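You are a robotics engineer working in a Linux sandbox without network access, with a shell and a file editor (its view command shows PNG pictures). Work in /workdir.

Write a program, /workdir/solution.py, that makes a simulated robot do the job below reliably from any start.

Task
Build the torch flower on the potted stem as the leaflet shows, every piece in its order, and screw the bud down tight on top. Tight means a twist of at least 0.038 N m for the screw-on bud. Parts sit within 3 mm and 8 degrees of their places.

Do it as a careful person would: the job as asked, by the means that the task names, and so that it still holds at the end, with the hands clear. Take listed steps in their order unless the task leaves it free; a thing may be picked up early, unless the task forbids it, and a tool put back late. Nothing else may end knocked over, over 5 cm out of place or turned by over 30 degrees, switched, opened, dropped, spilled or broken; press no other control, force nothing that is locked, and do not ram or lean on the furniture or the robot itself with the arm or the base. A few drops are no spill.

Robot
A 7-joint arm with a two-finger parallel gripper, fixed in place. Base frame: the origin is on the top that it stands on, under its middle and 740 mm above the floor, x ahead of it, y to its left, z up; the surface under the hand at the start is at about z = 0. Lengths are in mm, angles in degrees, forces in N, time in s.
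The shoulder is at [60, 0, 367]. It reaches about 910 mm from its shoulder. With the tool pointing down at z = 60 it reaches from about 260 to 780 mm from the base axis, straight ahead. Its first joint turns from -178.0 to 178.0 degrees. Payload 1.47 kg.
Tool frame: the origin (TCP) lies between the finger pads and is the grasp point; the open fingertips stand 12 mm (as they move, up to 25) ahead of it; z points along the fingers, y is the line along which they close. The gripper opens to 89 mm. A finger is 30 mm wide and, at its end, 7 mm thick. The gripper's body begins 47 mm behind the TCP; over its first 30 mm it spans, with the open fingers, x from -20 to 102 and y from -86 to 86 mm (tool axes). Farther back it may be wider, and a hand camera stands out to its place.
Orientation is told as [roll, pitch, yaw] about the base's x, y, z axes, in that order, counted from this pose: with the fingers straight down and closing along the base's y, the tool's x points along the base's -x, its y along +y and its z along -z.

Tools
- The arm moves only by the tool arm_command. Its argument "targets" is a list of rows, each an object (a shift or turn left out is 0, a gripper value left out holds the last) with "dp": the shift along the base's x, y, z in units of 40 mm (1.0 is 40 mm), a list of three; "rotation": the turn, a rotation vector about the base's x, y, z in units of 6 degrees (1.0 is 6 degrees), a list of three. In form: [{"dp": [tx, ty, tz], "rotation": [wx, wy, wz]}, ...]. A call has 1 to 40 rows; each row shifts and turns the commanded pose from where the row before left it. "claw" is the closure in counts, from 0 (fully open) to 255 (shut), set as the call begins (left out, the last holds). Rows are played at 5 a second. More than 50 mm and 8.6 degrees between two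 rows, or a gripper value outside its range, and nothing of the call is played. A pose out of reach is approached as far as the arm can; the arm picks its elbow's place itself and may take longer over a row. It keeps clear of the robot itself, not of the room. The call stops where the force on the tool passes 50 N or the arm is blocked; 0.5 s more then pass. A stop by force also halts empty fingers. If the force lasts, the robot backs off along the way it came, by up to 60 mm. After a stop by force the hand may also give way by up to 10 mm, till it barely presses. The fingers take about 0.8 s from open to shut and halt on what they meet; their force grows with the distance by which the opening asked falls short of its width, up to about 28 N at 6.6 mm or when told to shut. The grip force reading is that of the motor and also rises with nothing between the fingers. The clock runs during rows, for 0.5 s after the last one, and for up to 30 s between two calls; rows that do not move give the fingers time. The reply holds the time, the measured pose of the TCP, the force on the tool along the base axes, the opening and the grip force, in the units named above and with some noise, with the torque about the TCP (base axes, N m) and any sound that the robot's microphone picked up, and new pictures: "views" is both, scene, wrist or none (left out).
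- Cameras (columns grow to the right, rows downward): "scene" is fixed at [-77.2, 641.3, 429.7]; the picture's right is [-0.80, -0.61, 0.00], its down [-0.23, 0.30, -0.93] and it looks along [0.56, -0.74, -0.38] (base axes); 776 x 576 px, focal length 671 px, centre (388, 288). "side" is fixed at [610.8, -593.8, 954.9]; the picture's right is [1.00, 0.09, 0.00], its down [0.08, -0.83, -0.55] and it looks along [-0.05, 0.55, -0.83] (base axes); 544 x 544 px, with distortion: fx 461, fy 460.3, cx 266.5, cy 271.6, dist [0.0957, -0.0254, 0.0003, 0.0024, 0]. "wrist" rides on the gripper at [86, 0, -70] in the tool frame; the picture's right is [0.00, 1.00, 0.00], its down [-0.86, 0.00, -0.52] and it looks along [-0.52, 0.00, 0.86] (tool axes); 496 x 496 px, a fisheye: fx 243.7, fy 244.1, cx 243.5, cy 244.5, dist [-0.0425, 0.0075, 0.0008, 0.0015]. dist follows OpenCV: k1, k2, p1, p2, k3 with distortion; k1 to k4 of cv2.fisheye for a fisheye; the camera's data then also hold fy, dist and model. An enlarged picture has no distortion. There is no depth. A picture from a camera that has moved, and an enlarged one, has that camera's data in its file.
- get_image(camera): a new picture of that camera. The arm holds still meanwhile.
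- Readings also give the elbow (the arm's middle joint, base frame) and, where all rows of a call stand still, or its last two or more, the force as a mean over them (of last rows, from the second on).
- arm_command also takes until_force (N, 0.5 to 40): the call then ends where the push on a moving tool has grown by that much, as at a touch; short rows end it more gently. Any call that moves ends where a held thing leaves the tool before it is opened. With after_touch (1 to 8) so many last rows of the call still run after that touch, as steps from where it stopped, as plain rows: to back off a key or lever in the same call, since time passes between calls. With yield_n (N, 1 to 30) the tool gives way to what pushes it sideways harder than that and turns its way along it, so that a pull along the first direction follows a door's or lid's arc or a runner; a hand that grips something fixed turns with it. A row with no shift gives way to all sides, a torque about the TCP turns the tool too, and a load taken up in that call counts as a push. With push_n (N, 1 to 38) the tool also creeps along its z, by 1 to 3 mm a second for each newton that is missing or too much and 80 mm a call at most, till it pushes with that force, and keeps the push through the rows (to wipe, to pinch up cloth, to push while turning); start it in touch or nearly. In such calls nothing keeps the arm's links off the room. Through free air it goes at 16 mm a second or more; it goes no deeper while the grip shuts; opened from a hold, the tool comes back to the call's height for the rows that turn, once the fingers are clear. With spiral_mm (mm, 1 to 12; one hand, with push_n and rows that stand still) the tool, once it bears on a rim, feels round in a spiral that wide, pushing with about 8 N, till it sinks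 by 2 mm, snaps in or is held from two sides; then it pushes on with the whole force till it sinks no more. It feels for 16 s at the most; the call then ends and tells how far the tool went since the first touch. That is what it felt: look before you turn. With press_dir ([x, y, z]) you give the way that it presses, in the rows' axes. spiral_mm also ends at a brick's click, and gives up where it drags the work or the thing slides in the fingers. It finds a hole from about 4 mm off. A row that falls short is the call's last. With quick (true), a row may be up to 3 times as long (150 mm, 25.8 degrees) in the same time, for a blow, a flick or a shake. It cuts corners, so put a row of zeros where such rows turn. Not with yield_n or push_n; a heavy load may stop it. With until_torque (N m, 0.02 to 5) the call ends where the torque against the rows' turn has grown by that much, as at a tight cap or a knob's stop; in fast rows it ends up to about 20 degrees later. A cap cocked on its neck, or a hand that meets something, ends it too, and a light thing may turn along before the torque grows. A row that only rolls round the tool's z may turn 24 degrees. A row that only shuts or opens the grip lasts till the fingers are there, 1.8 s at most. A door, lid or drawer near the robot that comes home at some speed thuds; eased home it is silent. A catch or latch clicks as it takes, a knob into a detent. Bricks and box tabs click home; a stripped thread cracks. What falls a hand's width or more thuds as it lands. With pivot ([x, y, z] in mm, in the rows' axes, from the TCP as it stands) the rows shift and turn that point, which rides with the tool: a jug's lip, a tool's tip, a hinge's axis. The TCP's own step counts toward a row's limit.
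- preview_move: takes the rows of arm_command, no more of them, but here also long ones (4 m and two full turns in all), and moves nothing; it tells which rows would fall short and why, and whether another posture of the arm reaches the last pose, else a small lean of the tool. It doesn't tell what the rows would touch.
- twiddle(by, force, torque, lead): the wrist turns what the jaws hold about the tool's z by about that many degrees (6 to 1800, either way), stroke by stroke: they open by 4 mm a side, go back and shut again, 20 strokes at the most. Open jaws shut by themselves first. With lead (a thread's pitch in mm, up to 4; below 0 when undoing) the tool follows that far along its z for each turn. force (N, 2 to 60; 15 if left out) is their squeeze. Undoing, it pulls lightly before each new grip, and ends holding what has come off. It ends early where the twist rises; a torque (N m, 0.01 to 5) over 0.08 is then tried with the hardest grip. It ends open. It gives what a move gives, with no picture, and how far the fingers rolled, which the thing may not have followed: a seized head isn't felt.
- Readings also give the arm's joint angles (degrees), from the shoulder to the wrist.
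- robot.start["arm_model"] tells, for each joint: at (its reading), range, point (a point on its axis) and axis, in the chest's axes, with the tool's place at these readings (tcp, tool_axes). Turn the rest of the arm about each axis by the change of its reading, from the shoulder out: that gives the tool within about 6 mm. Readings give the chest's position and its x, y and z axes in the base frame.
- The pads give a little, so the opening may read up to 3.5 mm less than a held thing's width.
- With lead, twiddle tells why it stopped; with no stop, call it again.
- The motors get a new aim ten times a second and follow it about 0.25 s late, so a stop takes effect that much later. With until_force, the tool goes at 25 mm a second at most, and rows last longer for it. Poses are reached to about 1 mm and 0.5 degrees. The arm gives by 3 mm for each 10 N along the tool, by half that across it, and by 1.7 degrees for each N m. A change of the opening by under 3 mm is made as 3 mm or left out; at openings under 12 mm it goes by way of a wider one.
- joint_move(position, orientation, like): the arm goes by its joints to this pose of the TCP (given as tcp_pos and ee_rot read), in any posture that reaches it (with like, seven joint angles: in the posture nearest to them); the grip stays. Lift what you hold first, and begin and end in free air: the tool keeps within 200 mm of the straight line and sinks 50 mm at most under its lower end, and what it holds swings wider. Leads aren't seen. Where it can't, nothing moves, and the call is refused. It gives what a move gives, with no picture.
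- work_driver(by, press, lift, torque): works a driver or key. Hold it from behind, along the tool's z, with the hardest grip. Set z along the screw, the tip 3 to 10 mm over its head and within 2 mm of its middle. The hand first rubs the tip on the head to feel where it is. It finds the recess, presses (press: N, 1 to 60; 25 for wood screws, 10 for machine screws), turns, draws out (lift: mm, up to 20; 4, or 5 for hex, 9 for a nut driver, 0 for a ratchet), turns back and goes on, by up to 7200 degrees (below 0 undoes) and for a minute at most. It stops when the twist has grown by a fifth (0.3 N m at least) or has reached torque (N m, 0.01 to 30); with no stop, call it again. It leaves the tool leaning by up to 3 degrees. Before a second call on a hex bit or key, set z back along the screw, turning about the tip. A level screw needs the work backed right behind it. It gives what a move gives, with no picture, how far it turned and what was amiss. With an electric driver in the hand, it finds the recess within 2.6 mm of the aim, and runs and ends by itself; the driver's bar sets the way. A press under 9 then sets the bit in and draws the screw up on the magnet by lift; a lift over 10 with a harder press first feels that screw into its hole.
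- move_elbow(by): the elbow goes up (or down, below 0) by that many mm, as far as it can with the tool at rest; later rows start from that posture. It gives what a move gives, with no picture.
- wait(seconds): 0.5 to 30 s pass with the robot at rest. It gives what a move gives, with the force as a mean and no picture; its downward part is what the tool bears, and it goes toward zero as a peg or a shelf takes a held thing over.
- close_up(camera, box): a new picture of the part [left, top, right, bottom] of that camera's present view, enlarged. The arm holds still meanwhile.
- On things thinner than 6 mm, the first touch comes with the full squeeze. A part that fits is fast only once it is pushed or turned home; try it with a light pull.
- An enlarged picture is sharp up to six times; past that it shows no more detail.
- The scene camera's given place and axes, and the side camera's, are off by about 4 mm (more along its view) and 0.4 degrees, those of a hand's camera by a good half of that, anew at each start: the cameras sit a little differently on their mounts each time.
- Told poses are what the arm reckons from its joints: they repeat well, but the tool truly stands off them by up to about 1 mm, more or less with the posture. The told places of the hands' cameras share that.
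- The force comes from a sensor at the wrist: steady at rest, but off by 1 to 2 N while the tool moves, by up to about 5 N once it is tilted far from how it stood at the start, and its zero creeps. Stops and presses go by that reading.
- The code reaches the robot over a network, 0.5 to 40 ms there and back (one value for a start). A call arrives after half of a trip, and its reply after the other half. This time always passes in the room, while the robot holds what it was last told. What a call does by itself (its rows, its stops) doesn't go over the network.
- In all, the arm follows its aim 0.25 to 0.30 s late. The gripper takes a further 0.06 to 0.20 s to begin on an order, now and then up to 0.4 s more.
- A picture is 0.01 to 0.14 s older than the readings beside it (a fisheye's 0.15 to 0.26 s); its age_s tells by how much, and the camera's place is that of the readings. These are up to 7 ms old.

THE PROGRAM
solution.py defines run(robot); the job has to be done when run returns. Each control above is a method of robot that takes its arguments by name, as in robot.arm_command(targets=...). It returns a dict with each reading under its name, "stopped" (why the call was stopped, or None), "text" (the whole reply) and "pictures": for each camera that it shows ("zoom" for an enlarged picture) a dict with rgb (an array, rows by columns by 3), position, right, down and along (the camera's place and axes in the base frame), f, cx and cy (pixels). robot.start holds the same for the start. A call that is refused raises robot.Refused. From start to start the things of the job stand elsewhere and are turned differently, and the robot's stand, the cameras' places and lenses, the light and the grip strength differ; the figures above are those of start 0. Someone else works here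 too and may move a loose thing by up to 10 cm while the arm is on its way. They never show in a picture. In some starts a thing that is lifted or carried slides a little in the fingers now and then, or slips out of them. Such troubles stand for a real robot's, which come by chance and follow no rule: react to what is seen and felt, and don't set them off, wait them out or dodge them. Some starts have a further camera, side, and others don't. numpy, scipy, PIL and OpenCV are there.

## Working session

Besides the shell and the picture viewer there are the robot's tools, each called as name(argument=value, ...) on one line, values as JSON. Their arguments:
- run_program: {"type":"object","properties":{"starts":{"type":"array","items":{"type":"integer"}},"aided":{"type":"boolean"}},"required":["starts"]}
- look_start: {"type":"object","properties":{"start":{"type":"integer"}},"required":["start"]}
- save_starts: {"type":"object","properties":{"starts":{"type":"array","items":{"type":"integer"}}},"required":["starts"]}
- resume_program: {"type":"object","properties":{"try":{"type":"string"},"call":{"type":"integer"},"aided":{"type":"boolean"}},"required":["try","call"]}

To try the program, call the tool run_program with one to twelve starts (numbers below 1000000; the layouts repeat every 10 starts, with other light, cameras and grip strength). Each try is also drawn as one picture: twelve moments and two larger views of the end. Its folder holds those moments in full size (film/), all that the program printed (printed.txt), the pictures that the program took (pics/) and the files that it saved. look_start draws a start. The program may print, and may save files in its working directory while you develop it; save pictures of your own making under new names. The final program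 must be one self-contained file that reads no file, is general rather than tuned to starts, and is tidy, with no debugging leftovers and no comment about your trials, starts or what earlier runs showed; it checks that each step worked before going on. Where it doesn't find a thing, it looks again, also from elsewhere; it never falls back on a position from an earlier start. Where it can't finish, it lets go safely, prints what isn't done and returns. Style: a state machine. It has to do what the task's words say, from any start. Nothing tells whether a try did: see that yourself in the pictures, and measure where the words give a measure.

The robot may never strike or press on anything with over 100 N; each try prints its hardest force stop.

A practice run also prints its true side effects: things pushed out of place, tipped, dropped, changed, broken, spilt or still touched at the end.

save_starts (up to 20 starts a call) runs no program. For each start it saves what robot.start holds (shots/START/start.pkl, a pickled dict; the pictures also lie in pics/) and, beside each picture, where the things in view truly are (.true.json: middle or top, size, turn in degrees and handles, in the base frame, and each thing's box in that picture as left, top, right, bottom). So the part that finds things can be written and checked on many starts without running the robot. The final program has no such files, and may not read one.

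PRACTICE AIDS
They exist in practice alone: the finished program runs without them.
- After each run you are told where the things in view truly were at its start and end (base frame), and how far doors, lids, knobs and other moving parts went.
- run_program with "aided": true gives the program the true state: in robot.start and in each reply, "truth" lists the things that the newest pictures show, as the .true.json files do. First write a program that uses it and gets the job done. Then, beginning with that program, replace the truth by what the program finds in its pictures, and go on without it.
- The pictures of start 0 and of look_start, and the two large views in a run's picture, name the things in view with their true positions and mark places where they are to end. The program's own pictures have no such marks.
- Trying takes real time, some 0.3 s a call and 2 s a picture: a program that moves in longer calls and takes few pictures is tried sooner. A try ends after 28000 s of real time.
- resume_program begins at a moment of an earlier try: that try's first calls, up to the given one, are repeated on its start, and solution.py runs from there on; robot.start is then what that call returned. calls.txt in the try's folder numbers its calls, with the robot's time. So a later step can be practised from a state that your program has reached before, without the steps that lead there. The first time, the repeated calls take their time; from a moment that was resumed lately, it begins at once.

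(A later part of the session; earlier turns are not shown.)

```bash
cd /workdir; cat src/a_geometry.py src/b_shapes.py src/c_hand.py
```

```text
import copy
import dataclasses
import enum
import functools
import itertools
import math

import cv2
import numpy as np
from scipy.interpolate import CubicSpline
from scipy.linalg import block_diag
from scipy.spatial.transform import Rotation

# ---------------------------------------------------------------------------------------------
# Geometry.  A pose is a 4 x 4 matrix; most helpers also take stacks of them.
# ---------------------------------------------------------------------------------------------

EX, EY, UP = np.eye(3)
FINGERS_DOWN = np.diag([-1.0, 1.0, -1.0])


def norm(v):
    return np.linalg.norm(v, axis=-1)


def unit(v):
    v = np.asarray(v, float)
    return v / (norm(v)[..., None] + 1e-12)


def rotation(vector):
    """Rotation matrices for rotation vectors in radians."""
    vector = np.asarray(vector, float)
    return Rotation.from_rotvec(vector.reshape(-1, 3)).as_matrix().reshape(vector.shape + (3,))


def rotation_vector(matrix):
    return Rotation.from_matrix(matrix.reshape(-1, 3, 3)).as_rotvec().reshape(matrix.shape[:-1])


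def pose(position=(0, 0, 0), axes=np.eye(3)):
    position, axes = np.asarray(position, float), np.asarray(axes, float)
    out = np.zeros(np.broadcast_shapes(position.shape[:-1], axes.shape[:-2]) + (4, 4))
    out[..., :3, :3], out[..., :3, 3], out[..., 3, 3] = axes, position, 1.0
    return out


def turn(axis, degrees):
    return pose(axes=rotation(np.radians(degrees)[..., None] * np.asarray(axis, float)))


def inverse(p):
    axes = np.swapaxes(p[..., :3, :3], -1, -2)
    return pose(-(axes @ p[..., :3, 3:])[..., 0], axes)


def carry(p, points):
    """Points (n x 3) moved by a pose, or by each of a stack of poses."""
    return points @ np.swapaxes(p[..., :3, :3], -1, -2) + p[..., None, :3, 3]


def shifted(p, by):
    return pose(by) @ p


def raised(p, by):
    return shifted(p, np.asarray(by, float)[..., None] * UP)


def placed(p, position):
    return pose(position, p[..., :3, :3])


def angle_between(p, q):
    trace = np.sum(p[..., :3, :3] * q[..., :3, :3], axis=(-1, -2))
    return np.degrees(np.arccos(np.clip((trace - 1) / 2, -1, 1)))


def distance(p, q):
    return norm(p[..., :3, 3] - q[..., :3, 3])


def tilt(p):
    """Angle between a pose's z and the vertical."""
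    return np.degrees(np.arccos(np.clip(p[..., 2, 2], -1, 1)))


def heading(p):
    """Turn of a nearly upright pose about the vertical."""
    return np.degrees(np.arctan2(p[..., 1, 0] - p[..., 0, 1], p[..., 0, 0] + p[..., 1, 1]))


def wrap(degrees, period=360.0):
    return (degrees + period / 2) % period - period / 2


def between(p, q, shares):
    """Poses on the straight way from p to q."""
    shares = np.asarray(shares, float)[..., None]
    spin = rotation(shares * rotation_vector(q[:3, :3] @ p[:3, :3].T))
    return pose(p[:3, 3] + shares * (q[:3, 3] - p[:3, 3]), spin @ p[:3, :3])


def squared_up(columns):
    u, _, vt = np.linalg.svd(np.array(columns, float).T)
    return u @ vt


def lattice(*axes):
    return np.stack(np.meshgrid(*axes, indexing="ij"), -1).reshape(-1, len(axes)).astype(float)


# ---------------------------------------------------------------------------------------------
# The kit.  A part's frame has its origin under the hub, z along the bore, x through a petal.
# ---------------------------------------------------------------------------------------------

BORE = 3.6
SOIL, STEM_TOP, POT_RADIUS = 42.0, 237.0, 46.0
BOARD_TOP, BOARD_SIZES = 18.0, ((244, 280), (270, 300))


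class Mesh:
    """A surface made of tubes: grids of points whose rings are closed."""

    def __init__(self, tubes):
        quads, edges, neighbours = [], [], []
        vertex_count = quad_count = 0
        for tube in tubes:
            rings, around = tube.shape[:2]
            v = np.arange(rings * around).reshape(rings, around) + vertex_count
            q = np.arange((rings - 1) * around).reshape(rings - 1, around) + quad_count
            w = np.roll(v, -1, 1)
            quads.append(np.dstack([v[:-1], w[:-1], w[1:], v[1:]]).reshape(-1, 4))
            for edge, beside in (((w[:-1], w[1:]), 1), ((v[1:], w[1:]), 0)):
                edges.append(np.dstack(edge).reshape(-1, 2))
                neighbours.append(np.dstack([q, np.roll(q, -1, beside)]).reshape(-1, 2))
            vertex_count += v.size
            quad_count += q.size
        self.vertices = np.concatenate([tube.reshape(-1, 3) for tube in tubes])
        self.quads, self.edges, self.neighbours = map(np.concatenate, (quads, edges, neighbours))

    def surface(self, spacing):
        """Points that cover the surface evenly."""
        found = []
        for a, b, c, d in self.vertices[self.quads]:
            s, t = (np.linspace(0, 1, int(max(norm(e), norm(f)) * 1.5 / spacing) + 2)
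                    for e, f in ((b - a, c - d), (d - a, c - b)))
            s, t = s[:, None, None], t[:, None]
            found.append(((a + s * (b - a)) * (1 - t) + (d + s * (c - d)) * t).reshape(-1, 3))
        found = np.concatenate(found)
        return found[np.unique(np.round(found / spacing), axis=0, return_index=True)[1]]


def spline(knots, count):
    return CubicSpline(np.linspace(0, 1, len(knots)), knots)(np.linspace(0, 1, count))


def revolved(profile, sides=24):
    radius, z = np.array(profile, float).T[..., None]
    angle = np.linspace(0, 2 * np.pi, sides, endpoint=False)
    return np.dstack([radius * np.cos(angle), radius * np.sin(angle), z + 0 * angle])


def hub(radius, height, sides=24):
    return revolved([(BORE, 0), (radius, 0), (radius, height), (BORE, height), (BORE, 0)], sides)


def petals(count, radii, heights, half_widths, bend, curl):
    """A ring of thin petals; bend wraps them round the axis and curl lifts their edges."""
    r, z, w = spline(np.c_[radii, heights, half_widths + [0]], 11).T[..., None]
    y = w * np.array([-1, -0.5, 0, 0.5, 1, 0.5, 0, -0.5])
    lift = curl * y * y / 100 + np.minimum(w, 1) * 0.15 * np.array([0, 1, 1, 1, 0, -1, -1, -1])
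    arc = bend * y / r
    slope = unit(np.gradient(np.c_[r, z], axis=0))
    petal = np.dstack([r - y * np.sin(arc / 2) * np.sinc(arc / 2 / np.pi) - lift * slope[:, 1:],
                       y * np.sinc(arc / np.pi), z + lift * slope[:, :1]])
    return [petal @ turn(UP, 360 * k / count)[:3, :3].T for k in range(count)]


def ribbons(knots, count):
    """A band that stands on edge along a curve, and its mirror image."""
    line = spline(knots, count)
    side = unit(np.gradient(line, axis=0))[:, ::-1] * [0.15, -0.15]
    band = np.stack([np.c_[line + s * side, np.full(count, z)]
                     for s, z in ((1, 2.2), (1, 9.8), (-1, 9.8), (-1, 2.2))], 1)
    ends = band.mean(1, keepdims=True).repeat(4, 1)
    band = np.concatenate([ends[:1], band, ends[-1:]])
    return [band, band * [-1, 1, 1]]


class Kind:
    """One sort of part.

    colour, tint: its colour family and its usual log chroma.
    rise:         what it adds to the height of the stack.
    folds:        how often it repeats in a turn (0: it is round).
    grips:        where the pads may bear: (half width, lowest z, highest z, headings of the hand).
    two_way:      it is the same after half a turn about its y.
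    soft:         it gives in a grip.
    """

    def __init__(self, name, tubes, colour, tint=None, rise=0, folds=0, grips=(), two_way=False,
                 soft=False):
        self.name, self.colour, self.tint, self.rise = name, colour, tint, rise
        self.folds, self.grips, self.two_way, self.soft = folds, grips, two_way, soft
        self.mesh = Mesh(tubes)
        self.radius = norm(self.mesh.vertices[:, :2]).max()
        self.height = self.mesh.vertices[:, 2].max()
        self.middle = self.height / 2 * UP
        self.extent = norm(self.mesh.vertices - self.middle).max()
        self.cell = self.extent / 14
        self.points = self.mesh.surface(min(2.0, 0.7 * self.cell))

    def squeezed(self, along, opening):
        """The same part as it looks between fingers that close along a direction."""
        if not self.soft:
            return self
        other, share = copy.copy(self), 1 - min(1, opening / (2 * self.grips[0][0]))
        other.mesh = copy.copy(self.mesh)
        other.mesh.vertices = self.mesh.vertices @ (np.eye(3) - share * np.outer(along, along))
        return other


ALL_ROUND = np.arange(0, 360, 15)

MOSS = Kind("moss disc", [hub(27, 9, 40)], "green", (-0.21, -1.45), 9, 0,
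            [(27, 0, 9, ALL_ROUND)], two_way=True)
BOW = Kind("ribbon bow",
           [hub(7, 12), *ribbons([(3.1, -5.2), (11.4, -13.1), (15.9, -24.9)], 6),
            *ribbons([(6.5, 2.4), (14.9, 9.9), (22, 11.9), (30.4, 8), (32.9, 2), (31, -4.6),
                      (24.8, -6), (15.3, -3.6), (6, -1.1)], 17)],
           "yellow", (0.28, -1.8), 12, 1,
           [(33.2, 2.2, 9.8, np.array([90, 270])), (10.5, 2.2, 12, np.array([0, 180]))], two_way=True)
LEAVES = Kind("leaf pair",
              [hub(8, 14), *petals(2, [6.9, 20.3, 32.9, 46.1, 59.3, 72.3],
                                   [3.5, 7.9, 12, 15.7, 15.5, 12.8],
                                   [1.9, 12.2, 14.8, 13.8, 9.2], 0, -0.2)],
              "green", (-0.51, -2.3), 14, 2, [(8, 0, 14, ALL_ROUND)])
SLEEVE = Kind("stem sleeve", [hub(6.85, 16)], "green", (-0.63, -1.9), 16, 0,
              [(6.85, 0, 16, ALL_ROUND)], two_way=True)
CALYX = Kind("calyx",
             [hub(8, 12), *petals(5, [7, 10.3, 14.2, 17.7, 20.6, 24.4],
                                  [1.7, 3.7, 5.8, 7.5, 7.8, 7.4],
                                  [1.1, 4.5, 5.9, 5.5, 3.9], 0.3, 0.8)],
             "green", (-0.64, -2.2), 12, 5, [(8, 0, 12, ALL_ROUND)])
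LARGE_WHORL = Kind("large whorl",
                   [hub(8, 15), *petals(7, [7, 19, 29, 40.3, 50.7, 60.2],
                                        [2, 4, 6.2, 6.3, 4.9, 1.6],
                                        [3, 9.5, 12.5, 13.2, 10], 0.3, 1.2)],
                   "pink", (2.45, 2.1), 15, 7, [(8, 0, 15, ALL_ROUND)])
MEDIUM_WHORL = Kind("medium whorl",
                    [hub(8, 15), *petals(7, [7, 16, 25.4, 34.8, 43.5, 52.2],
                                         [2, 4.9, 7.2, 9.8, 12.1, 11.2],
                                         [3, 8, 11.5, 12.2, 9.6], 0.2, 0.6)],
                    "pink", (2.87, 2.4), 15, 7, [(8, 0, 15, ALL_ROUND)])
SMALL_WHORL = Kind("small whorl",
                   [hub(8, 15), *petals(6, [7, 15.8, 24.5, 32.2, 37.8, 43.2],
                                        [2.1, 3.4, 7.6, 13.3, 19.1, 22.1],
                                        [3.1, 8.3, 11.5, 12.1, 9.5], 0.4, 1.6)],
                   "pink", (2.52, 1.14), 15, 6, [(8, 0, 15, ALL_ROUND)])
WIDE_CUP = Kind("wide petal cup",
                [hub(8, 15), *petals(6, [7, 16.2, 22.8, 25.5, 27, 29.5],
                                     [2.3, 5.5, 12.3, 18.3, 25.6, 33.1],
                                     [4, 11, 14, 14.1, 10.4], 0.8, 0.1)],
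                "pink", (1.73, 0.78), 15, 6, [(26.7, 17, 28, np.arange(0, 360, 60))], soft=True)
MEDIUM_CUP = Kind("medium petal cup",
                  [hub(8, 15), *petals(6, [7, 13.9, 19.2, 21.7, 22.9, 25.3],
                                       [2.3, 5.2, 11.8, 18.5, 26.1, 34.1],
                                       [4, 9.3, 12.8, 12.2, 8.8], 0.9, -0.2)],
                  "pink", (0.65, 0.12), 15, 6, [(22.7, 17, 28, np.arange(0, 360, 60))], soft=True)
NARROW_CUP = Kind("narrow petal cup",
                  [hub(8, 15), *petals(5, [7, 12.8, 16.5, 18.1, 18.9, 20.8],
                                       [2.1, 5.3, 12.2, 18.9, 26.1, 34.1],
                                       [5, 10.1, 12.5, 12.3, 8.7], 1, -0.3)],
                  "beige", (0.17, -0.24), 15, 5, [(20, 17, 28, np.arange(18, 360, 36))], soft=True)
BUD = Kind("screw-on bud",
           [revolved([(0, 8), (3, 8), (3, 0), (7.5, 0), *zip(
               spline([7.5, 12.3, 12.9, 13, 11.3, 6.8, 0], 13), np.linspace(11.7, 56.8, 13))])],
           "pink", (1.0, 0.33), 0, 0, [(13.2, 20, 38, ALL_ROUND)])

POT = Kind("pot", [revolved([(0, 0), (36.6, 0), (41.9, 31.9), (POT_RADIUS, 31.9), (POT_RADIUS, 41),
                             (44.1, SOIL), (0, SOIL)], 40)], "clay")


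def stem_above(low):
    shaft = [(3, z) for z in np.linspace(low, STEM_TOP - 2.1, 12)]
    return Kind("stem", [revolved([(0, low), *shaft, (1.8, STEM_TOP), (0, STEM_TOP)])], "stem")


STEM = stem_above(SOIL)

# The leaflet: the pieces from the soil up, each with its turn about the stem from the bow's.
LEAFLET = [(MOSS, 0), (BOW, 0), (LEAVES, 0), (SLEEVE, 0), (LEAVES, 90), (SLEEVE, 0), (CALYX, 0),
           (LARGE_WHORL, 28.6), (MEDIUM_WHORL, 3), (SMALL_WHORL, 55.5), (WIDE_CUP, 23.5),
           (MEDIUM_CUP, 47), (NARROW_CUP, 26), (BUD, 0)]


class Thing:
    """A part and where it is."""

    def __init__(self, kind, where):
        self.kind, self.pose = kind, where

    @property
    def middle(self):
        return carry(self.pose, self.kind.middle[None])[0]

    @property
    def points(self):
        return carry(self.pose, self.kind.points)


# ---------------------------------------------------------------------------------------------
# The hand and the arm.
# ---------------------------------------------------------------------------------------------

WIDEST = 88.9
CAMERA = pose((85.65, 0, -70.2), np.array([[0, 1, 0], [-0.85564, 0, -0.51757],
                                           [-0.51757, 0, 0.85564]]).T)
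BODY_BOXES = np.array([
    [(-21, -52, -75), (29, 52, -47)], [(-30, -52, -110), (34, 52, -75)],
    [(-38, -52, -150), (38, 52, -110)], [(-57, -18, -121), (-30, 18, -79)],
    [(-42, -58, -175), (42, 58, -150)], [(-44, -44, -200), (44, 44, -175)],
    [(74, -20, -97), (97, 20, -70)], [(86, -20, -90), (103, 20, -64)],
    [(95, -20, -95), (109, 20, -72)], [(34, -12, -125), (58, 12, -103)],
    [(58, -12, -112), (80, 12, -90)]], float)


def tip_reach(opening):
    """How far the fingertips stand ahead of the TCP."""
    return math.sqrt(55 ** 2 - (opening / 2 - 9) ** 2) - 29.9


def finger_boxes(opening, closing_to=None):
    """The room that the fingers take, on their way to a smaller opening if one is given."""
    closing_to = opening if closing_to is None else closing_to
    inner, outer, tip = closing_to / 2, opening / 2, max(tip_reach(opening), tip_reach(closing_to))
    one = np.array([[(-15, inner, tip - 45), (15, outer + 7, tip)],
                    [(-10, inner, tip - 45), (10, outer + 13, tip - 10)],
                    [(-18, inner + 2, tip - 58), (18, outer + 28, tip - 38)],
                    [(-18, inner + 2, tip - 85), (18, outer + 44, tip - 55)]])
    return np.concatenate([one, np.sort(one * [1, -1, 1], axis=1)])


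def hand_boxes(opening, closing_to=None):
    return np.concatenate([finger_boxes(opening, closing_to), BODY_BOXES])


def box_skin(boxes, spacings):
    """Points on the faces of boxes."""
    found = []
    for (low, high), spacing in zip(boxes, spacings):
        points = lattice(*(np.linspace(a, b, int((b - a) / spacing) + 2) for a, b in zip(low, high)))
        found.append(points[(np.isclose(points, low) | np.isclose(points, high)).any(1)])
    return np.concatenate(found)


def hand_skin(opening, closing_to=None):
    """Points on the hand, with a margin round all but the fingers' ends."""
    margins = np.array([0, 1, 3, 4] * 2 + [5] * len(BODY_BOXES))[:, None, None] * [[-1], [1]]
    return box_skin(hand_boxes(opening, closing_to) + margins,
                    [6, 9, 14, 18] * 2 + [20] * len(BODY_BOXES))


def box_gap(points, boxes):
    """Distance of points from the nearest box, negative inside."""
    gap = np.inf
    for low, high in boxes:
        beyond = np.maximum(low - points, points - high)
        gap = np.minimum(gap, norm(np.maximum(beyond, 0)) + np.minimum(beyond.max(-1), 0))
    return gap


def tool_axes(back, lean):
    """The tool with its camera away from the heading 'back', leaning the body towards it."""
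    return turn(UP, back) @ turn(EY, lean) @ pose(axes=FINGERS_DOWN)


class Arm:
    """Kinematics for stacks of joint vectors (radians)."""

    def __init__(self, start):
        model, chest = start["arm_model"], np.array(start["chest position"])
        self.zero, self.limits = np.radians(model["at"]), np.radians(model["range"])
        self.points, self.axes = np.array(model["point"]) + chest, unit(model["axis"])
        self.tool = pose(np.array(model["tcp"]) + chest, squared_up(model["tool_axes"]))
        self.shoulder = self.points[1]

    def forward(self, joints):
        """The tool's pose, and a point on each joint's axis with that axis."""
        spins = rotation((joints - self.zero)[..., None] * self.axes)
        links = pose(self.points - (spins @ self.points[..., None])[..., 0], spins)
        chain, points, axes = np.eye(4), [], []
        for i in range(7):
            chain = chain @ links[..., i, :, :]
            points.append(chain[..., :3, :3] @ self.points[i] + chain[..., :3, 3])
            axes.append(chain[..., :3, :3] @ self.axes[i])
        return chain @ self.tool, np.stack(points, -2), np.stack(axes, -2)

    def solve(self, targets, joints, rounds=40):
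        """Joints near the given ones, elbow up, for each target; and which of them reach it."""
        joints = np.array(np.broadcast_to(joints, targets.shape[:-2] + (7,)))
        for n in range(rounds + 1):
            tool, points, axes = self.forward(joints)
            error = np.concatenate([(targets[..., :3, 3] - tool[..., :3, 3]) / 300, rotation_vector(
                targets[..., :3, :3] @ np.swapaxes(tool[..., :3, :3], -1, -2))], -1)
            if n == rounds:
                return joints, norm(error) < 0.003
            levers = np.cross(axes, tool[..., None, :3, 3] - points) / 300
            columns = np.concatenate([levers, axes], -1)
            rows = np.swapaxes(columns, -1, -2)
            drift = -joints * [0, 0, 0.3, 0, 0, 0, 0] * (n < rounds - 8)
            left = error[..., None] - rows @ drift[..., None]
            step = drift + (columns @ np.linalg.solve(rows @ columns + 1e-3 * np.eye(6), left))[..., 0]
            step /= np.maximum(1, 2 * np.abs(step).max(-1, keepdims=True))
            joints = np.clip(joints + step, self.limits[:, 0] + 0.05, self.limits[:, 1] - 0.05)

    def postures(self, targets):
        """The plainest posture for each target, and its strain (infinite: out of reach)."""
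        wrist = targets[..., :3, 3] - 247 * targets[..., :3, 2] - self.shoulder
        swing = np.arctan2(wrist[..., 1], wrist[..., 0])
        roll = np.radians(wrap(np.degrees(swing) - heading(targets @ pose(axes=FINGERS_DOWN)) - 180))
        seeds = np.tile([0, 0.2, 0, 1.9, 0, 1.0, 0], (4,) + swing.shape + (1,))
        seeds[..., 0], seeds[..., 6] = swing, np.clip(roll, -2.6, 2.6)
        seeds[1, ..., 5] = -0.5
        seeds[2:, ..., 4] = np.reshape([1.2, -1.2], (2,) + (1,) * swing.ndim)
        joints, reached = self.solve(np.broadcast_to(targets, (4,) + targets.shape), seeds)
        strain = np.where(reached, self.strain(joints), np.inf)
        best = strain.argmin(0)
        return np.take_along_axis(joints, best[None, ..., None], 0)[0], strain.min(0)

    def strain(self, joints):
        """Grows near the joints' stops, with a swung elbow and with a stretched or folded arm."""
        spare = np.minimum(joints - self.limits[:, 0], self.limits[:, 1] - joints)
        return (np.sum(np.maximum(0, 1 - spare / 0.35), -1) * 2 + 2 * np.abs(joints[..., 2])
                + 0.3 * np.abs(joints[..., 4]) + 4 * np.maximum(0, 0.6 - joints[..., 3])
                + 4 * np.maximum(0, joints[..., 3] - 2.7))

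    def links(self, joints):
        """Centres of the balls that hold the forearm and the wrist."""
        tool, points, _ = self.forward(joints)
        elbow, wrist, last = points[..., 3, :], points[..., 5, :], tool[..., :3, 3]
        balls = [elbow + share * (wrist - elbow) for share in np.linspace(0, 1, 7)]
        balls += [last - depth * tool[..., :3, 2] for depth in (205, 245)]
        return np.stack(balls + [(wrist + balls[-1]) / 2, (wrist + balls[-2]) / 2], -2)
```

```bash
cd /workdir; cat dev/dbg.py dev/lg.py dev/res.py dev/mk.sh dev/ed.py; python dev/lg.py 015_start23 'calyx' '' c | head -70 | cut -c1-230
```

```text
# ======================= development logging =======================
import pickle, time, traceback, io, zlib, base64
np.set_printoptions(precision=1, suppress=True, linewidth=200)
LOG = open('log.txt', 'w'); FITS = []; VIEWS = []; TRUTH = {}; J = [None]
def say(*a):
    print(*a, file=LOG, flush=True)
def f1(x): return np.round(np.asarray(x, float), 1).tolist()
class Spy:
    def __init__(s, robot): s.r = robot; s.start = robot.start; s.Refused = robot.Refused; s.n = 0
    def __getattr__(s, name):
        def call(**k):
            short = {a: (len(b) if a == 'targets' else f1(b) if isinstance(b, list) else b) for a, b in k.items() if a not in ('orientation', 'camera', 'box')}
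            try: r = getattr(s.r, name)(**k)
            except s.Refused as e:
                say('   !REFUSED', name, short, e); raise
            s.n += 1
            if r.get('truth'): TRUTH['now'] = r['truth']
            if name not in ('get_image', 'close_up'):
                extra = [l for l in r['text'].split('\n') if l and not l.startswith(('time', 'tcp_pos', 'ee_rot', 'force', 'torque', 'grip_w', 'grasp_f', 'joint a', 'elbow', 'chest', 'joints allow', 'mean force'))]
                say(f"   c{s.n} {r['time']:.0f}s {name[:5]}", short, r['tcp_pos'], 'F', r['force'], 'T', r['torque'][2], 'w', r['grip_width'], np.round(r['joint angles']).astype(int).tolist(), *(['!', r['stopped']] if r['stopped'] else []), *extra)
            return r
        return call
_view = Hand.view
def view(self, picture):
    v = _view(self, picture); v.id = len(VIEWS); v.truth = TRUTH.get('now')
    VIEWS.append(dict(pic={**picture, 'rgb': cv2.imencode('.png', picture['rgb'])[1]}, tool=v.tool, opening=v.opening, truth=v.truth, state=J[0] and J[0].state_name))
    return v
Hand.view = view
def true_err(t, truth):
    c = [u for u in truth or [] if u['name'] == t.kind.name or (t.kind.name in ('stem', 'pot') and 'pot' in u['name'])]
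    if not c: return ''
    u = min(c, key=lambda u: norm(u['centre'] - t.middle)); e = t.middle - u['centre']
    if t.kind.name in ('stem', 'pot'): return f"err{f1(e[:2])}"
    ti = tilt(t.pose); y = heading(t.pose)
    return f"err{f1(e)} tilt {ti:.1f}/{u['tilt']} " + (f"yawerr {wrap(y - u['yaw'], 360 / t.kind.folds):.1f}" if t.kind.folds and ti < 20 else '')
_fit = Fit.__init__
def fit(self, kind, guess, views, reach, spread=(15, 15, 15, 10, 10, 10), others=(), frame=np.eye(4)):
    _fit(self, kind, guess, views, reach, spread, others, frame)
    st = J[0].state_name
    FITS.append(dict(state=st, n=len(J[0].stack), kind=kind.name, guess=guess, pose=self.pose, views=[v.id for v in views], match=self.match, reach=reach, spread=spread, frame=frame, others=[(o.kind.name, o.pose) for o in others]))
    if st not in ('survey', 'search'):
        say(f'  fit#{len(FITS) - 1} {kind.name} {self.match:.2f} moved {f1(self.middle - Thing(kind, guess).middle)} {angle_between(guess, self.pose):.1f}deg', true_err(self, views[-1].truth))
Fit.__init__ = fit
_find = find_part
def find_part(kind, views, others, around=None):
    t0 = time.time(); f = _find(kind, views, others, around)
    truth = sum([v.truth or [] for v in views], [])
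    say('  found', kind.name, *((f'{f.match:.2f}', f1(f.middle), true_err(f, truth)) if f else ('NONE',)), f'{time.time() - t0:.1f}s')
    return f
SEQ = []; SNAPS = []
ALLKINDS = {k.name: k for k in [*(k for k, _ in LEAFLET), POT, STEM]}
def freeze(job):
    class P(pickle.Pickler):
        def persistent_id(s, o):
            if isinstance(o, Kind): return ('kind', o.name)
            if isinstance(o, Spy): return ('robot',)
            if isinstance(o, State): return ('state', o.name)
            if isinstance(o, Grasps): return next(('grasps', k.name, i) for k in (job.plan.thing.kind,) for i, g in enumerate(grasps_of(k)) if g is o)
        def reducer_override(s, o):
            if isinstance(o, type) and o.__module__ == Job.__module__: return (eval, (f'__import__("builtins").CLS["{o.__name__}"]',))
            return NotImplemented
    h = job.hand; keep = h.reading, h.fisheye.rgb, h.fisheye.smooth, h.fisheye.maps
    h.reading = {k: v for k, v in h.reading.items() if k not in ('pictures', 'truth')}; h.fisheye.rgb = h.fisheye.smooth = None; h.fisheye.maps = {}
    b = io.BytesIO(); P(b).dump(job); h.reading, h.fisheye.rgb, h.fisheye.smooth, h.fisheye.maps = keep
    return zlib.compress(b.getvalue(), 1)
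def thaw(data, robot):
    import builtins; builtins.CLS = globals()
    class U(pickle.Unpickler):
        def persistent_load(s, p): return robot if p[0] == 'robot' else ALLKINDS[p[1]] if p[0] == 'kind' else State[p[1]] if p[0] == 'state' else grasps_of(ALLKINDS[p[1]])[min(p[2], len(ALLKINDS[p[1]].grips) - 1)]
    return U(io.BytesIO(zlib.decompress(data))).load()
def wrap_state(name):
    inner = getattr(Job, name)
    def outer(self):
        if len(self.stack) >= globals().get('STOP_AT', 99): return State.END
        self.state_name = name; say(f'{name.upper()} {len(self.stack)} {self.kind.name if len(self.stack) < 14 else ""} real {time.time() - T0:.0f}s'); SEQ.append((len(self.stack), name))
        if name in ('choose', 'adjust', 'screw', 'search', 'thread', 'carry', 'survey'): SNAPS.append((self.hand.robot.n, name, len(self.stack), freeze(self)))
        try: r = inner(self)
        except Exception as e:
            say('  !EXC', repr(e)); SEQ.append((len(self.stack), type(e).__name__.upper())); raise
        if name in ('choose', 'adjust') and self.plan:
            p = self.plan; i = np.argmin(np.abs(p.grasps.poses - inverse(p.thing.pose) @ p.pick).sum((1, 2)))
            say(f'  plan cost {p.cost:.1f} lean {p.grasps.leans[i]} wtilt {180 - tilt(p.pick):.0f} contact {p.grasps.contact[i]:.1f} drop {max(0, STEM_TOP - self.level - p.grasps.stem_room[i]):.0f} width {p.grasps.width} pick {f1(p.pick[:3, 3])}')
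        if name == 'survey': say('  lens', f1(self.hand.lens.seat[:3, 3]), self.hand.lens.cast.round(2).tolist(), 'pot', self.pot is not None and f1(self.pot[:2, 3]))
        return r
    setattr(Job, name, outer)
for s in State:
    if s.name != 'END': wrap_state(s.name.lower())
Job.state_name = 'start'
def run(robot):
    global T0
    T0 = time.time(); first = State.SURVEY
    if 'RESUME' in globals():
        spy = Spy(robot); spy.n = RESUME[0]; job = J[0] = thaw(base64.b64decode(RESUME[2]), spy); first = State[RESUME[1].upper()]
        for k, v in globals().get('DEFAULTS', {}).items(): job.__dict__.setdefault(k, v)
    else: job = J[0] = Job(Spy(robot))
    try:
        first = globals().get('prepare', lambda job: None)(job) or first
        job.run(first)
    except Exception:
        traceback.print_exc(); say(traceback.format_exc())
    usual = ['choose', 'reach', 'pick', 'carry', 'thread', 'release', 'inspect']
    print('; '.join(f"{n}:" + ' '.join(q) for n in range(15) for q in [[s for k, s in SEQ if k == n]] if q and q != usual))
    say('STACK', [(t.kind.name, round(float(wrap(heading(t.pose) - job.facing - y, 360 / t.kind.folds)), 1)) for t, (_, y) in zip(job.stack, LEAFLET) if t.kind.folds])
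    pickle.dump(SNAPS, open('snaps.pkl', 'wb'))
    pickle.dump(dict(views=VIEWS, fits=FITS, seat=job.hand.lens.seat, cast=job.hand.lens.cast, pot=job.pot, facing=job.facing, fixed=cv2.imencode('.png', job.fixed.astype(np.uint16))[1],
                     loose=[(t.kind.name, t.pose) for t in job.loose], stack=[(t.kind.name, t.pose) for t in job.stack], arm={k: robot.start.get(k) for k in ('arm_model', 'chest position')}), open('log.pkl', 'wb'))
import sys,re,glob
f=sorted(glob.glob(f'/workdir/runs/{sys.argv[1]}*'))[-1]+'/log.txt'
a=sys.argv[2] if len(sys.argv)>2 else '.'; b=sys.argv[3] if len(sys.argv)>3 else 'ZZZ'; calls=len(sys.argv)>4
on=False; out=[]; cur=''
for l in open(f):
    l=l.rstrip()
    if on and re.search(b,l): break
    if re.search(a,l): on=True
    if not on: continue
    l=re.sub(r' joints allow a turn.*| mean force: \[[^]]*\]|\'targets\': |\'position\': |, \'like\': \[[^]]*\]|\'| real \d+s|; the commanded pose.*','',l)
    l=l.replace('the force on the tool changed by as much as was asked','force').replace('until_force: ','uf').replace('stopped in ','').replace(', ',',')
    if l.startswith('   c'):
        if not calls and ' ! ' not in l: continue
        if not (calls and sys.argv[4]=='j'): l=re.sub(r' \[-?\d+(,-?\d+){6}\]','',l)
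    m=re.match(r'  fit#\d+ (.*?) (\d\.\d\d) ',l)
    if m and out:
        p=re.match(r'  fit#\d+ (.*?) (\d\.\d\d) ',out[-1])
        if p and p.group(1)==m.group(1):
            if float(m.group(2))>float(p.group(2)): out[-1]=l
            continue
    out.append(l[:190])
s=''
for l in out:
    if re.match(r'[A-Z_]+ \d',l):
        s+=('\n'+l if l.startswith('CHOOSE') else ' |'+l.split()[0])
    else: s+='\n'+l
print(s)
# usage: res.py run state nstack [occurrence] [stop_at] [extra files...]  -> builds solution.py that resumes there
import sys,glob,pickle,base64,os
d=sorted(glob.glob(f'/workdir/runs/{sys.argv[1]}*'))[-1]
S=[s for s in pickle.load(open(d+'/snaps.pkl','rb')) if s[1]==sys.argv[2] and s[2]==int(sys.argv[3])]
s=S[int(sys.argv[4]) if len(sys.argv)>4 else 0]
open('/workdir/dev/_res.py','w').write(f"RESUME = ({s[0]}, {s[1]!r}, {base64.b64encode(s[3])!r})\nSTOP_AT = {sys.argv[5] if len(sys.argv)>5 else 99}\n")
os.system('bash /workdir/dev/mk.sh /workdir/dev/dbg.py /workdir/dev/_res.py '+' '.join(sys.argv[6:]))
print('try',os.path.basename(d),'call',s[0],len(S),'occurrences',len(s[3]))
#!/bin/bash
cat /workdir/src/[a-z]_*.py "$@" > /workdir/solution.py
def sub(p, *pairs):
    p='/workdir/'+p; s=open(p).read()
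    for a,b in pairs:
        if isinstance(a,tuple): a=s[s.index(a[0]):s.index(a[1], s.index(a[0])) if a[1] else None]
        assert a in s, a
        s=s.replace(a,b,1)
    open(p,'w').write(s)

  found calyx 0.99 [311.2,-154.3,24.1] err[0.2,2.7,0.1] tilt 0.3/0 yawerr 0.7 0.9s
```

```bash
cd /workdir; python dev/lg.py 015_start23 'CHOOSE 6' 'ZZZ' j | head -40 | cut -c1-250; echo; python dev/lg.py 015_start37 'CHOOSE 1' 'ZZZ' j | grep -v 'fit#' | head -90 | cut -c1-220
```

```text
CHOOSE 6 calyx
  plan cost 12.2 lean 38 wtilt 38 contact 2.2 drop 0 width 16 pick [309.6,-146.1,52.4] |REACH
   c364 476s arm_c {1,claw: 183} [311.9,-334.2,289.7] F [0.5,-0.1,0.2] T -0.02 w 25.3 [-62,-17,9,145,1,37,8]
   c365 478s joint {[391.3,-204.4,295.9]} [391.9,-204.3,295.5] F [0.5,-1.3,0.1] T 0.1 w 25.3 [-12,-27,-8,176,30,-23,12]
   c366 480s joint {[377.6,-225.2,294.3]} [377.4,-225.8,294.1] F [1.1,-0.5,0.8] T -0.07 w 25.3 [-5,-13,1,168,67,-40,-3]
   c367 482s joint {[320.1,-126.6,290.9]} [320.2,-126.9,290.7] F [0.9,0.0,0.1] T -0.07 w 25.3 [12,-8,2,147,132,-55,-52]
   c368 484s arm_c {8} [303.9,-118.7,87.5] F [1.5,0.6,0.8] T -0.16 w 25.3 [23,32,1,161,88,-37,21]
  fit#127 calyx 0.99 moved [0.7,0.1,0.1] 0.3deg err[0.9,2.8,0.1] tilt 0.3/0 yawerr 0.6 |PICK
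   c370 485s arm_c {1} [304.1,-118.8,87.7] F [1.1,0.2,0.7] T -0.11 w 25.3 [23,32,1,161,88,-37,21]
   c371 489s arm_c {15,uf4.0} [309.2,-146.4,52.0] F [1.7,-0.2,1.1] T -0.16 w 25.3 [18,41,-3,161,68,-39,35]
   c372 490s arm_c {1,claw: 255} [308.9,-146.6,52.0] F [1.4,0.0,1.1] T -0.14 w 16.0 [18,41,-3,161,68,-39,35]
   c373 491s arm_c {4,uf12} [308.4,-146.5,66.3] F [1.3,0.0,0.6] T -0.13 w 16.0 [19,37,-3,162,72,-38,31] |CARRY
   c374 493s arm_c {7} [308.4,-146.6,295.7] F [1.4,0.0,0.6] T -0.13 w 16.0 [16,-11,-6,149,130,-55,-55]
   !REFUSED joint_move {[433.6,-110.2,299.2]} it found no way there; nothing moved
   c375 497s arm_c {17} [432.6,-109.3,298.8] F [0.5,-1.3,-0.8] T 0.12 w 16.0 [46,-38,-49,148,122,-26,-36]
   !REFUSED joint_move {[425.4,-150.7,300.3]} it found no way there; nothing moved
   c376 503s arm_c {23} [425.1,-150.1,300.1] F [0.5,0.0,-0.5] T 0.01 w 16.0 [90,-50,-84,111,134,-70,-35]
   !REFUSED joint_move {[277.4,-337.3,295.9]} it found no way there; nothing moved
   c377 506s arm_c {40} [514.1,-314.1,455.3] F [0.7,-1.9,-3.6] T 0.2 w 16.0 [60,-31,-70,112,115,-33,-9] ! row 14: the arm was blocked
  !EXC Blocked() |RECOVER
   c378 507s arm_c {2} [511.5,-309.0,449.8] F [-0.1,-1.4,-1.6] T 0.13 w 16.0 [61,-32,-70,112,116,-35,-11] ! row 2: the arm was blocked (hand on something outside) |SET_DOWN
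   c379 508s joint {[320.5,-126.3,295.9]} [505.7,-300.8,443.7] F [0.7,-1.1,-0.5] T 0.08 w 16.0 [62,-32,-70,112,117,-38,-13] ! the arm was blocked (hand on something outside)
  !EXC Blocked() |RECOVER
   c380 509s arm_c {2} [503.0,-298.3,440.7] F [0.3,-2.0,2.5] T 0.15 w 16.0 [62,-33,-70,112,118,-39,-14] ! row 2: the arm was blocked (hand on something outside) |SET_DOWN
   c381 510s joint {[320.5,-126.3,295.9]} [495.4,-290.8,435.6] F [-0.4,-2.1,-0.6] T 0.18 w 16.0 [62,-34,-69,112,118,-41,-16] ! the arm was blocked (hand on something outside)
  !EXC Blocked() |RECOVER
   c382 512s arm_c {2} [491.7,-288.2,419.8] F [0.6,-1.2,-0.1] T 0.1 w 16.0 [62,-34,-70,114,118,-41,-16] ! row 2: the arm was blocked |SET_DOWN
   c383 513s joint {[320.5,-126.3,295.9]} [481.1,-263.7,422.6] F [0.7,-1.1,-0.9] T 0.06 w 16.0 [63,-34,-68,112,124,-47,-23] ! the arm was blocked (hand on something outside)
  !EXC Blocked() |RECOVER
   c384 514s arm_c {2} [476.5,-261.9,421.1] F [0.4,-1.6,-0.9] T 0.11 w 16.0 [63,-34,-68,113,124,-48,-24] ! row 2: the arm was blocked (hand on something outside) |SET_DOWN
   c385 515s joint {[320.5,-126.3,295.9]} [466.6,-252.8,416.6] F [0.2,-0.7,-0.3] T 0.05 w 16.0 [64,-34,-67,112,126,-51,-27] ! the arm was blocked
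  !EXC Blocked() |RECOVER
   c386 516s arm_c {3} [465.2,-250.5,415.6] F [0.5,-1.1,-0.1] T 0.07 w 16.0 [64,-34,-68,112,126,-52,-28] ! row 3: the arm was blocked (hand on something outside) |SET_DOWN
   c387 517s joint {[320.5,-126.3,295.9]} [451.6,-238.7,410.4] F [0.1,-1.4,1.8] T 0.06 w 16.0 [65,-34,-68,112,129,-56,-31] ! the arm was blocked
  !EXC Blocked() |RECOVER
   c388 518s arm_c {2} [448.2,-239.9,409.3] F [0.8,-0.8,0.0] T 0.03 w 16.0 [66,-34,-68,112,129,-56,-32] ! row 2: the arm was blocked (hand on something outside) |SET_DOWN
   c389 519s joint {[320.5,-126.3,295.9]} [435.1,-228.7,406.3] F [0.4,-0.7,-0.2] T 0.03 w 16.0 [66,-32,-68,111,132,-60,-36] ! the arm was blocked (hand on something outside)
  !EXC Blocked() |RECOVER
   c390 520s arm_c {2} [431.7,-228.0,405.5] F [0.8,-0.7,-0.1] T 0.01 w 16.0 [66,-32,-68,111,132,-60,-36] ! row 2: the arm was blocked (hand on something outside) |SET_DOWN


CHOOSE 1 ribbon bow
  plan cost 10.4 lean 90 wtilt 1 contact 3.1 drop 0 width 66.4 pick [337.5,300.3,22.8] |REACH
   c273 223s arm_c {1,claw: 30} [490.9,-44.1,290.0] F [-0.2,-0.4,-0.3] T 0.02 w 78.8 [-16,-14,10,143,1,36,7]
   c274 225s joint {[337.6,299.5,278.5]} [338.2,299.3,278.1] F [-0.3,-0.4,-0.3] T -0.01 w 78.8 [46,-9,1,135,0,52,-14]
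   c275 228s arm_c {9} [337.8,298.5,67.8] F [-0.2,-0.2,-0.3] T 0.0 w 78.8 [45,22,2,142,-2,15,-13]
   c277 229s arm_c {1} [337.8,298.5,68.0] F [-0.1,-0.4,0.0] T 0.01 w 78.8 [45,22,2,142,-2,15,-13]
   c278 232s arm_c {15,uf4.0} [338.2,299.7,21.5] F [-0.2,-0.3,0.0] T 0.01 w 78.8 [45,31,1,140,-2,8,-12]
   c279 234s arm_c {1,claw: 255} [338.2,299.8,21.8] F [0.1,-0.3,0.3] T 0.01 w 64.0 [45,31,1,140,-2,8,-12]
   c280 236s arm_c {4,uf12} [338.9,299.3,35.7] F [-0.4,-0.4,0.0] T 0.0 w 64.0 [45,28,2,140,-2,10,-12] |CARRY
   c281 238s arm_c {8} [338.5,299.6,283.3] F [-0.2,0.0,-0.3] T 0.0 w 64.0 [42,-9,5,135,1,53,-15]
   c282 241s joint {[420.0,151.6,303.7]} [419.9,151.8,304.0] F [-0.5,-0.3,-0.1] T 0.03 w 64.0 [36,19,-2,100,-18,102,66]
   c283 244s joint {[397.9,-2.4,324.0]} [398.2,-2.5,323.6] F [-0.6,-0.6,-0.3] T 0.01 w 63.6 [24,36,-1,98,-36,130,155]
   c284 245s arm_c {3} [398.2,-2.2,323.5] F [-0.6,-0.3,-0.3] T 0.04 w 63.6 [24,36,-1,98,-36,130,155]
   c287 247s arm_c {10} [602.3,-175.8,325.8] F [-0.6,-0.3,-0.1] T 0.04 w 63.6 [8,83,-18,21,-61,130,107] out of reach,approached as far as the arm can: row 9 (row 9: the arm is stretched; sho
  !EXC Blocked() |RECOVER
   c288 248s arm_c {2} [602.8,-175.3,345.0] F [-0.2,0.4,-0.2] T 0.05 w 63.6 [10,79,-21,26,-58,129,107] |SET_DOWN
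   c289 250s joint {[510.2,-138.1,337.6]} [510.1,-137.2,337.3] F [-0.3,-0.5,-0.2] T 0.0 w 63.6 [10,38,-2,85,-51,117,113]
   c290 252s joint {[522.6,-87.9,330.0]} [523.2,-87.9,329.6] F [-0.4,-0.7,-0.2] T 0.0 w 63.6 [14,31,-1,91,-47,108,92]
   c291 253s joint {[528.3,48.6,314.8]} [528.1,48.7,313.6] F [-0.4,-0.4,-0.4] T 0.03 w 63.6 [22,20,0,98,-33,91,53]
   c292 256s joint {[336.9,299.2,284.4]} [337.2,299.2,283.8] F [0.1,0.0,-0.5] T 0.0 w 62.5 [46,-10,1,135,0,54,-14]
   c293 258s arm_c {8} [337.0,299.7,92.6] F [-0.2,-0.4,-0.1] T 0.0 w 62.5 [45,17,2,143,-1,19,-13]
   c294 260s arm_c {10,uf4.0} [338.2,300.1,47.5] F [-0.2,-0.5,0.1] T 0.0 w 62.5 [45,26,2,141,-2,12,-13]
   c295 263s arm_c {12,uf4.0} [338.3,300.6,23.1] F [-0.1,-0.5,-0.1] T 0.01 w 62.5 [45,30,1,140,-2,9,-12]
   c296 264s arm_c {1,claw: 30} [338.3,300.6,23.1] F [0.0,-0.4,0.1] T 0.0 w 78.4 [45,30,1,140,-2,9,-12]
   c297 265s arm_c {3} [338.1,300.1,68.4] F [-0.2,0.1,0.1] T 0.0 w 78.4 [45,22,2,142,-2,15,-13] |SEARCH
   c298 267s arm_c {1,claw: 255} [338.2,300.1,68.4] F [0.0,-0.3,-0.2] T 0.0 w 0.0 [45,22,2,142,-2,16,-13]
   c299 269s arm_c {7} [338.1,299.8,286.3] F [-0.3,-0.3,-0.4] T 0.0 w 0.0 [42,-10,5,135,1,54,-15]
   c300 270s joint {[399.1,201.6,290.5]} [398.3,201.6,289.7] F [-0.3,0.0,-0.8] T -0.01 w 0.0 [31,-26,0,158,0,25,0]
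   c301 272s arm_c {3} [398.7,201.8,290.1] F [0.0,0.0,-0.1] T 0.0 w 0.0 [31,-26,0,158,0,25,0]
   c304 273s joint {[330.0,286.6,290.2]} [330.5,286.7,290.0] F [0.2,-0.1,-0.2] T 0.01 w 0.0 [47,-26,0,158,0,25,0]
   c305 274s arm_c {3} [330.3,286.8,289.9] F [0.2,-0.1,-0.3] T 0.02 w 0.0 [47,-26,0,158,0,25,0]
   c308 276s joint {[240.5,350.0,290.5]} [240.1,350.3,290.7] F [0.1,-0.6,-0.2] T 0.03 w 0.0 [62,-27,1,158,1,25,-1]
   c309 277s arm_c {3} [240.6,350.2,289.6] F [-0.1,-0.2,-0.1] T 0.0 w 0.0 [62,-26,1,158,1,25,-1]
  found ribbon bow 0.91 [333.1,287.0,11.4] err[-0.9,0.0,1.4] tilt 89.1/90  1.0s
CHOOSE 1 ribbon bow
  plan cost 12.5 lean 90 wtilt 1 contact 3.1 drop 0 width 66.4 pick [340.3,300.0,22.1] |REACH
   c312 280s arm_c {1,claw: 30} [240.7,350.2,289.5] F [0.0,-0.2,0.0] T 0.01 w 78.4 [62,-26,1,158,1,25,-1]
   c313 284s joint {[340.7,299.1,278.2]} [340.2,299.3,277.4] F [-0.2,-0.2,-0.3] T 0.0 w 78.4 [42,-8,5,135,1,53,164]
   c314 287s arm_c {9} [340.4,299.0,66.6] F [-0.1,-0.3,0.0] T 0.01 w 78.4 [48,22,-1,141,3,16,163]
   c316 288s arm_c {1} [339.7,300.0,66.7] F [-0.1,-0.2,0.1] T 0.0 w 78.4 [48,22,-1,141,3,16,163]
   c317 291s arm_c {15,uf4.0} [339.6,301.6,20.9] F [-0.1,-0.1,0.0] T 0.0 w 78.4 [52,31,-3,139,13,10,155]
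   c318 293s arm_c {1,claw: 255} [339.6,301.7,20.8] F [-0.3,-0.2,0.0] T 0.0 w 63.6 [52,31,-3,139,13,10,155]
   c319 294s arm_c {4,uf12} [339.1,302.2,33.4] F [-0.1,-0.1,-0.4] T 0.0 w 63.6 [54,29,-4,139,13,11,156] |CARRY
   c320 296s arm_c {8} [339.3,301.7,281.7] F [0.1,-0.1,-0.1] T 0.01 w 63.6 [59,-9,-11,134,-2,54,167]
   c321 298s joint {[422.2,145.3,302.9]} [422.6,145.3,302.4] F [-0.6,-0.4,-0.1] T 0.04 w 63.6 [36,18,-1,102,-20,101,158]
   c322 300s joint {[397.5,-2.4,324.1]} [397.8,-2.3,324.1] F [-0.5,-0.4,-0.1] T 0.02 w 63.6 [24,36,0,98,-36,130,155]
   c323 301s arm_c {3} [397.8,-2.4,324.2] F [-0.5,-0.4,-0.4] T 0.01 w 63.6 [24,36,0,98,-36,130,155]
   c326 303s arm_c {10} [603.3,-178.6,323.0] F [-0.6,-0.5,-0.3] T 0.03 w 63.6 [8,84,-17,19,-60,130,107] out of reach,approached as far as the arm can: row 9 (row 9: the arm is stretched; sho
  !EXC Blocked() |RECOVER
   c327 304s arm_c {2} [603.6,-177.7,342.9] F [-0.7,-0.6,0.2] T 0.03 w 63.6 [9,79,-19,25,-59,129,107] |SET_DOWN
   c328 306s joint {[511.0,-135.2,336.0]} [511.2,-134.1,335.5] F [-0.5,-0.5,-0.2] T 0.02 w 63.6 [10,37,-2,86,-51,116,136]
   c329 307s joint {[523.2,-84.6,328.5]} [523.0,-84.5,328.0] F [-0.8,-0.7,0.1] T 0.05 w 63.6 [12,30,2,92,-47,107,138]
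   c330 309s joint {[527.9,51.5,313.4]} [528.1,52.1,313.0] F [-0.4,-0.4,-0.1] T 0.03 w 63.6 [23,20,0,99,-32,90,143]
   c331 311s joint {[339.7,300.0,283.2]} [340.4,299.4,283.8] F [-0.2,0.1,-0.1] T 0.0 w 63.6 [45,-9,2,134,1,54,165]
   c332 314s arm_c {8} [340.2,300.2,92.0] F [-0.2,-0.4,-0.2] T 0.01 w 63.6 [44,18,2,142,-1,20,166]
   c333 316s arm_c {10,uf4.0} [339.9,301.0,46.6] F [-0.1,-0.1,0.4] T 0.01 w 63.6 [50,26,-2,140,7,13,160]
   c334 319s arm_c {12,uf4.0} [340.3,301.1,23.0] F [-0.4,-0.3,-0.1] T 0.0 w 63.6 [53,31,-4,139,13,10,155]
   c335 320s arm_c {1,claw: 30} [340.3,301.0,22.9] F [-0.2,-0.3,0.1] T 0.0 w 78.1 [53,31,-4,139,13,10,155]
   c336 322s arm_c {3} [340.1,300.6,67.8] F [0.0,-0.6,0.0] T 0.0 w 78.1 [56,22,-7,141,11,16,157] |SEARCH
   c337 324s arm_c {1,claw: 255} [340.2,300.7,67.8] F [0.1,-0.4,0.0] T 0.0 w 0.0 [56,22,-7,141,11,16,157]
   c338 326s arm_c {7} [340.1,300.5,286.5] F [-0.1,-0.1,-0.1] T 0.0 w 0.0 [58,-9,-11,134,-2,54,167]
   c339 330s joint {[401.6,201.6,290.4]} [401.5,201.4,290.9] F [0.0,-0.1,0.3] T 0.0 w 0.0 [30,-26,1,158,1,25,0]
   c340 331s arm_c {3} [401.5,201.7,290.9] F [0.0,-0.2,-0.1] T 0.01 w 0.0 [30,-26,1,157,0,25,0]
   c343 332s joint {[332.7,287.5,290.5]} [332.7,287.4,290.9] F [0.0,-0.3,0.2] T 0.01 w 0.0 [46,-26,0,158,0,25,0]
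   c344 333s arm_c {3} [332.6,287.4,290.9] F [0.2,-0.3,0.1] T 0.02 w 0.0 [46,-26,0,158,0,25,0]
   c347 335s joint {[242.7,351.3,290.3]} [242.4,351.7,290.8] F [0.0,-0.2,0.0] T 0.01 w 0.0 [62,-26,1,158,0,25,0]
   c348 336s arm_c {3} [242.7,351.5,290.7] F [0.0,-0.2,0.2] T 0.01 w 0.0 [62,-26,1,158,1,25,0]
  found ribbon bow 0.92 [331.8,287.6,11.5] err[-1.2,-0.4,1.5] tilt 89.1/90  1.0s
CHOOSE 1 ribbon bow
  plan cost 18.5 lean 90 wtilt 1 contact 3.1 drop 0 width 66.4 pick [338.8,300.7,22.2] |REACH
   c351 340s arm_c {1,claw: 30} [242.9,351.5,289.8] F [-0.1,-0.2,0.0] T 0.01 w 78.1 [62,-26,1,158,1,24,-1]
   c352 341s joint {[339.3,299.9,278.4]} [340.1,299.9,278.6] F [-0.1,-0.2,0.0] T 0.0 w 78.1 [46,-9,0,135,1,53,-15]
   c353 344s arm_c {9} [339.0,300.0,67.5] F [-0.2,-0.1,-0.1] T 0.0 w 78.1 [45,22,2,142,0,16,-15]
   c355 344s arm_c {1} [339.0,300.0,67.8] F [-0.2,-0.1,0.1] T 0.0 w 78.1 [45,22,2,142,0,16,-15]
   c356 348s arm_c {15,uf4.0} [339.5,300.2,21.4] F [-0.5,-0.3,0.1] T 0.0 w 78.1 [45,31,1,139,-1,9,-14]
   c357 350s arm_c {1,claw: 255} [339.4,300.1,21.6] F [-0.2,-0.4,0.3] T 0.0 w 63.6 [45,31,1,139,-1,9,-14]
   c358 351s arm_c {4,uf12} [340.1,300.9,35.0] F [0.0,-0.2,0.0] T -0.01 w 63.6 [45,28,1,140,-1,11,-14] |CARRY
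   c359 354s arm_c {8} [339.4,300.3,282.8] F [0.0,-0.2,-0.3] T 0.0 w 62.5 [43,-9,4,134,1,54,-16]
   c360 356s joint {[419.4,151.3,303.6]} [419.4,151.3,304.2] F [-0.8,-0.3,0.5] T 0.04 w 62.5 [36,18,-2,101,-17,102,65]
   c361 358s joint {[397.2,-2.4,324.1]} [408.6,77.2,298.8] F [-1.0,-0.6,-2.1] T 0.05 w 11.1 [30,17,0,108,-24,103,108] ! the held thing left the tool
  !EXC Slipped()
   c362 359s arm_c {1,claw: 30} [410.5,77.8,300.4] F [-0.5,-0.2,0.1] T 0.03 w 78.4 [30,17,0,108,-24,103,108] |SEARCH
   c363 361s arm_c {1,claw: 255} [410.5,77.8,300.4] F [-0.5,-0.2,-0.2] T 0.04 w 0.0 [30,17,0,108,-24,103,108]
   c364 363s joint {[447.6,43.4,295.6]} [447.8,43.4,295.7] F [-0.4,-0.2,-0.2] T 0.0 w 0.0 [17,-5,-4,126,-12,70,53]
   c365 365s joint {[416.5,-21.9,290.4]} [416.6,-21.9,290.5] F [0.1,-0.2,-0.1] T 0.01 w 0.0 [-3,-36,0,164,0,28,0]
   c366 366s arm_c {3} [416.6,-21.8,290.5] F [0.0,-0.2,0.0] T 0.01 w 0.0 [-3,-36,0,164,0,28,0]
   c370 367s joint {[408.8,77.3,290.6]} [409.0,77.8,290.2] F [-0.5,-0.3,-0.2] T 0.02 w 0.0 [12,-36,1,164,0,28,0]
   c371 368s arm_c {3} [409.0,77.7,290.5] F [0.0,-0.2,0.1] T 0.01 w 0.0 [12,-36,0,164,0,28,0]
   c375 370s joint {[374.3,170.5,290.3]} [374.6,170.9,290.5] F [0.0,-0.1,0.0] T 0.0 w 0.0 [28,-36,0,164,0,28,0]Exception ignored on flushing sys.stdout:
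BrokenPipeError: [Errno 32] Broken pipe
```

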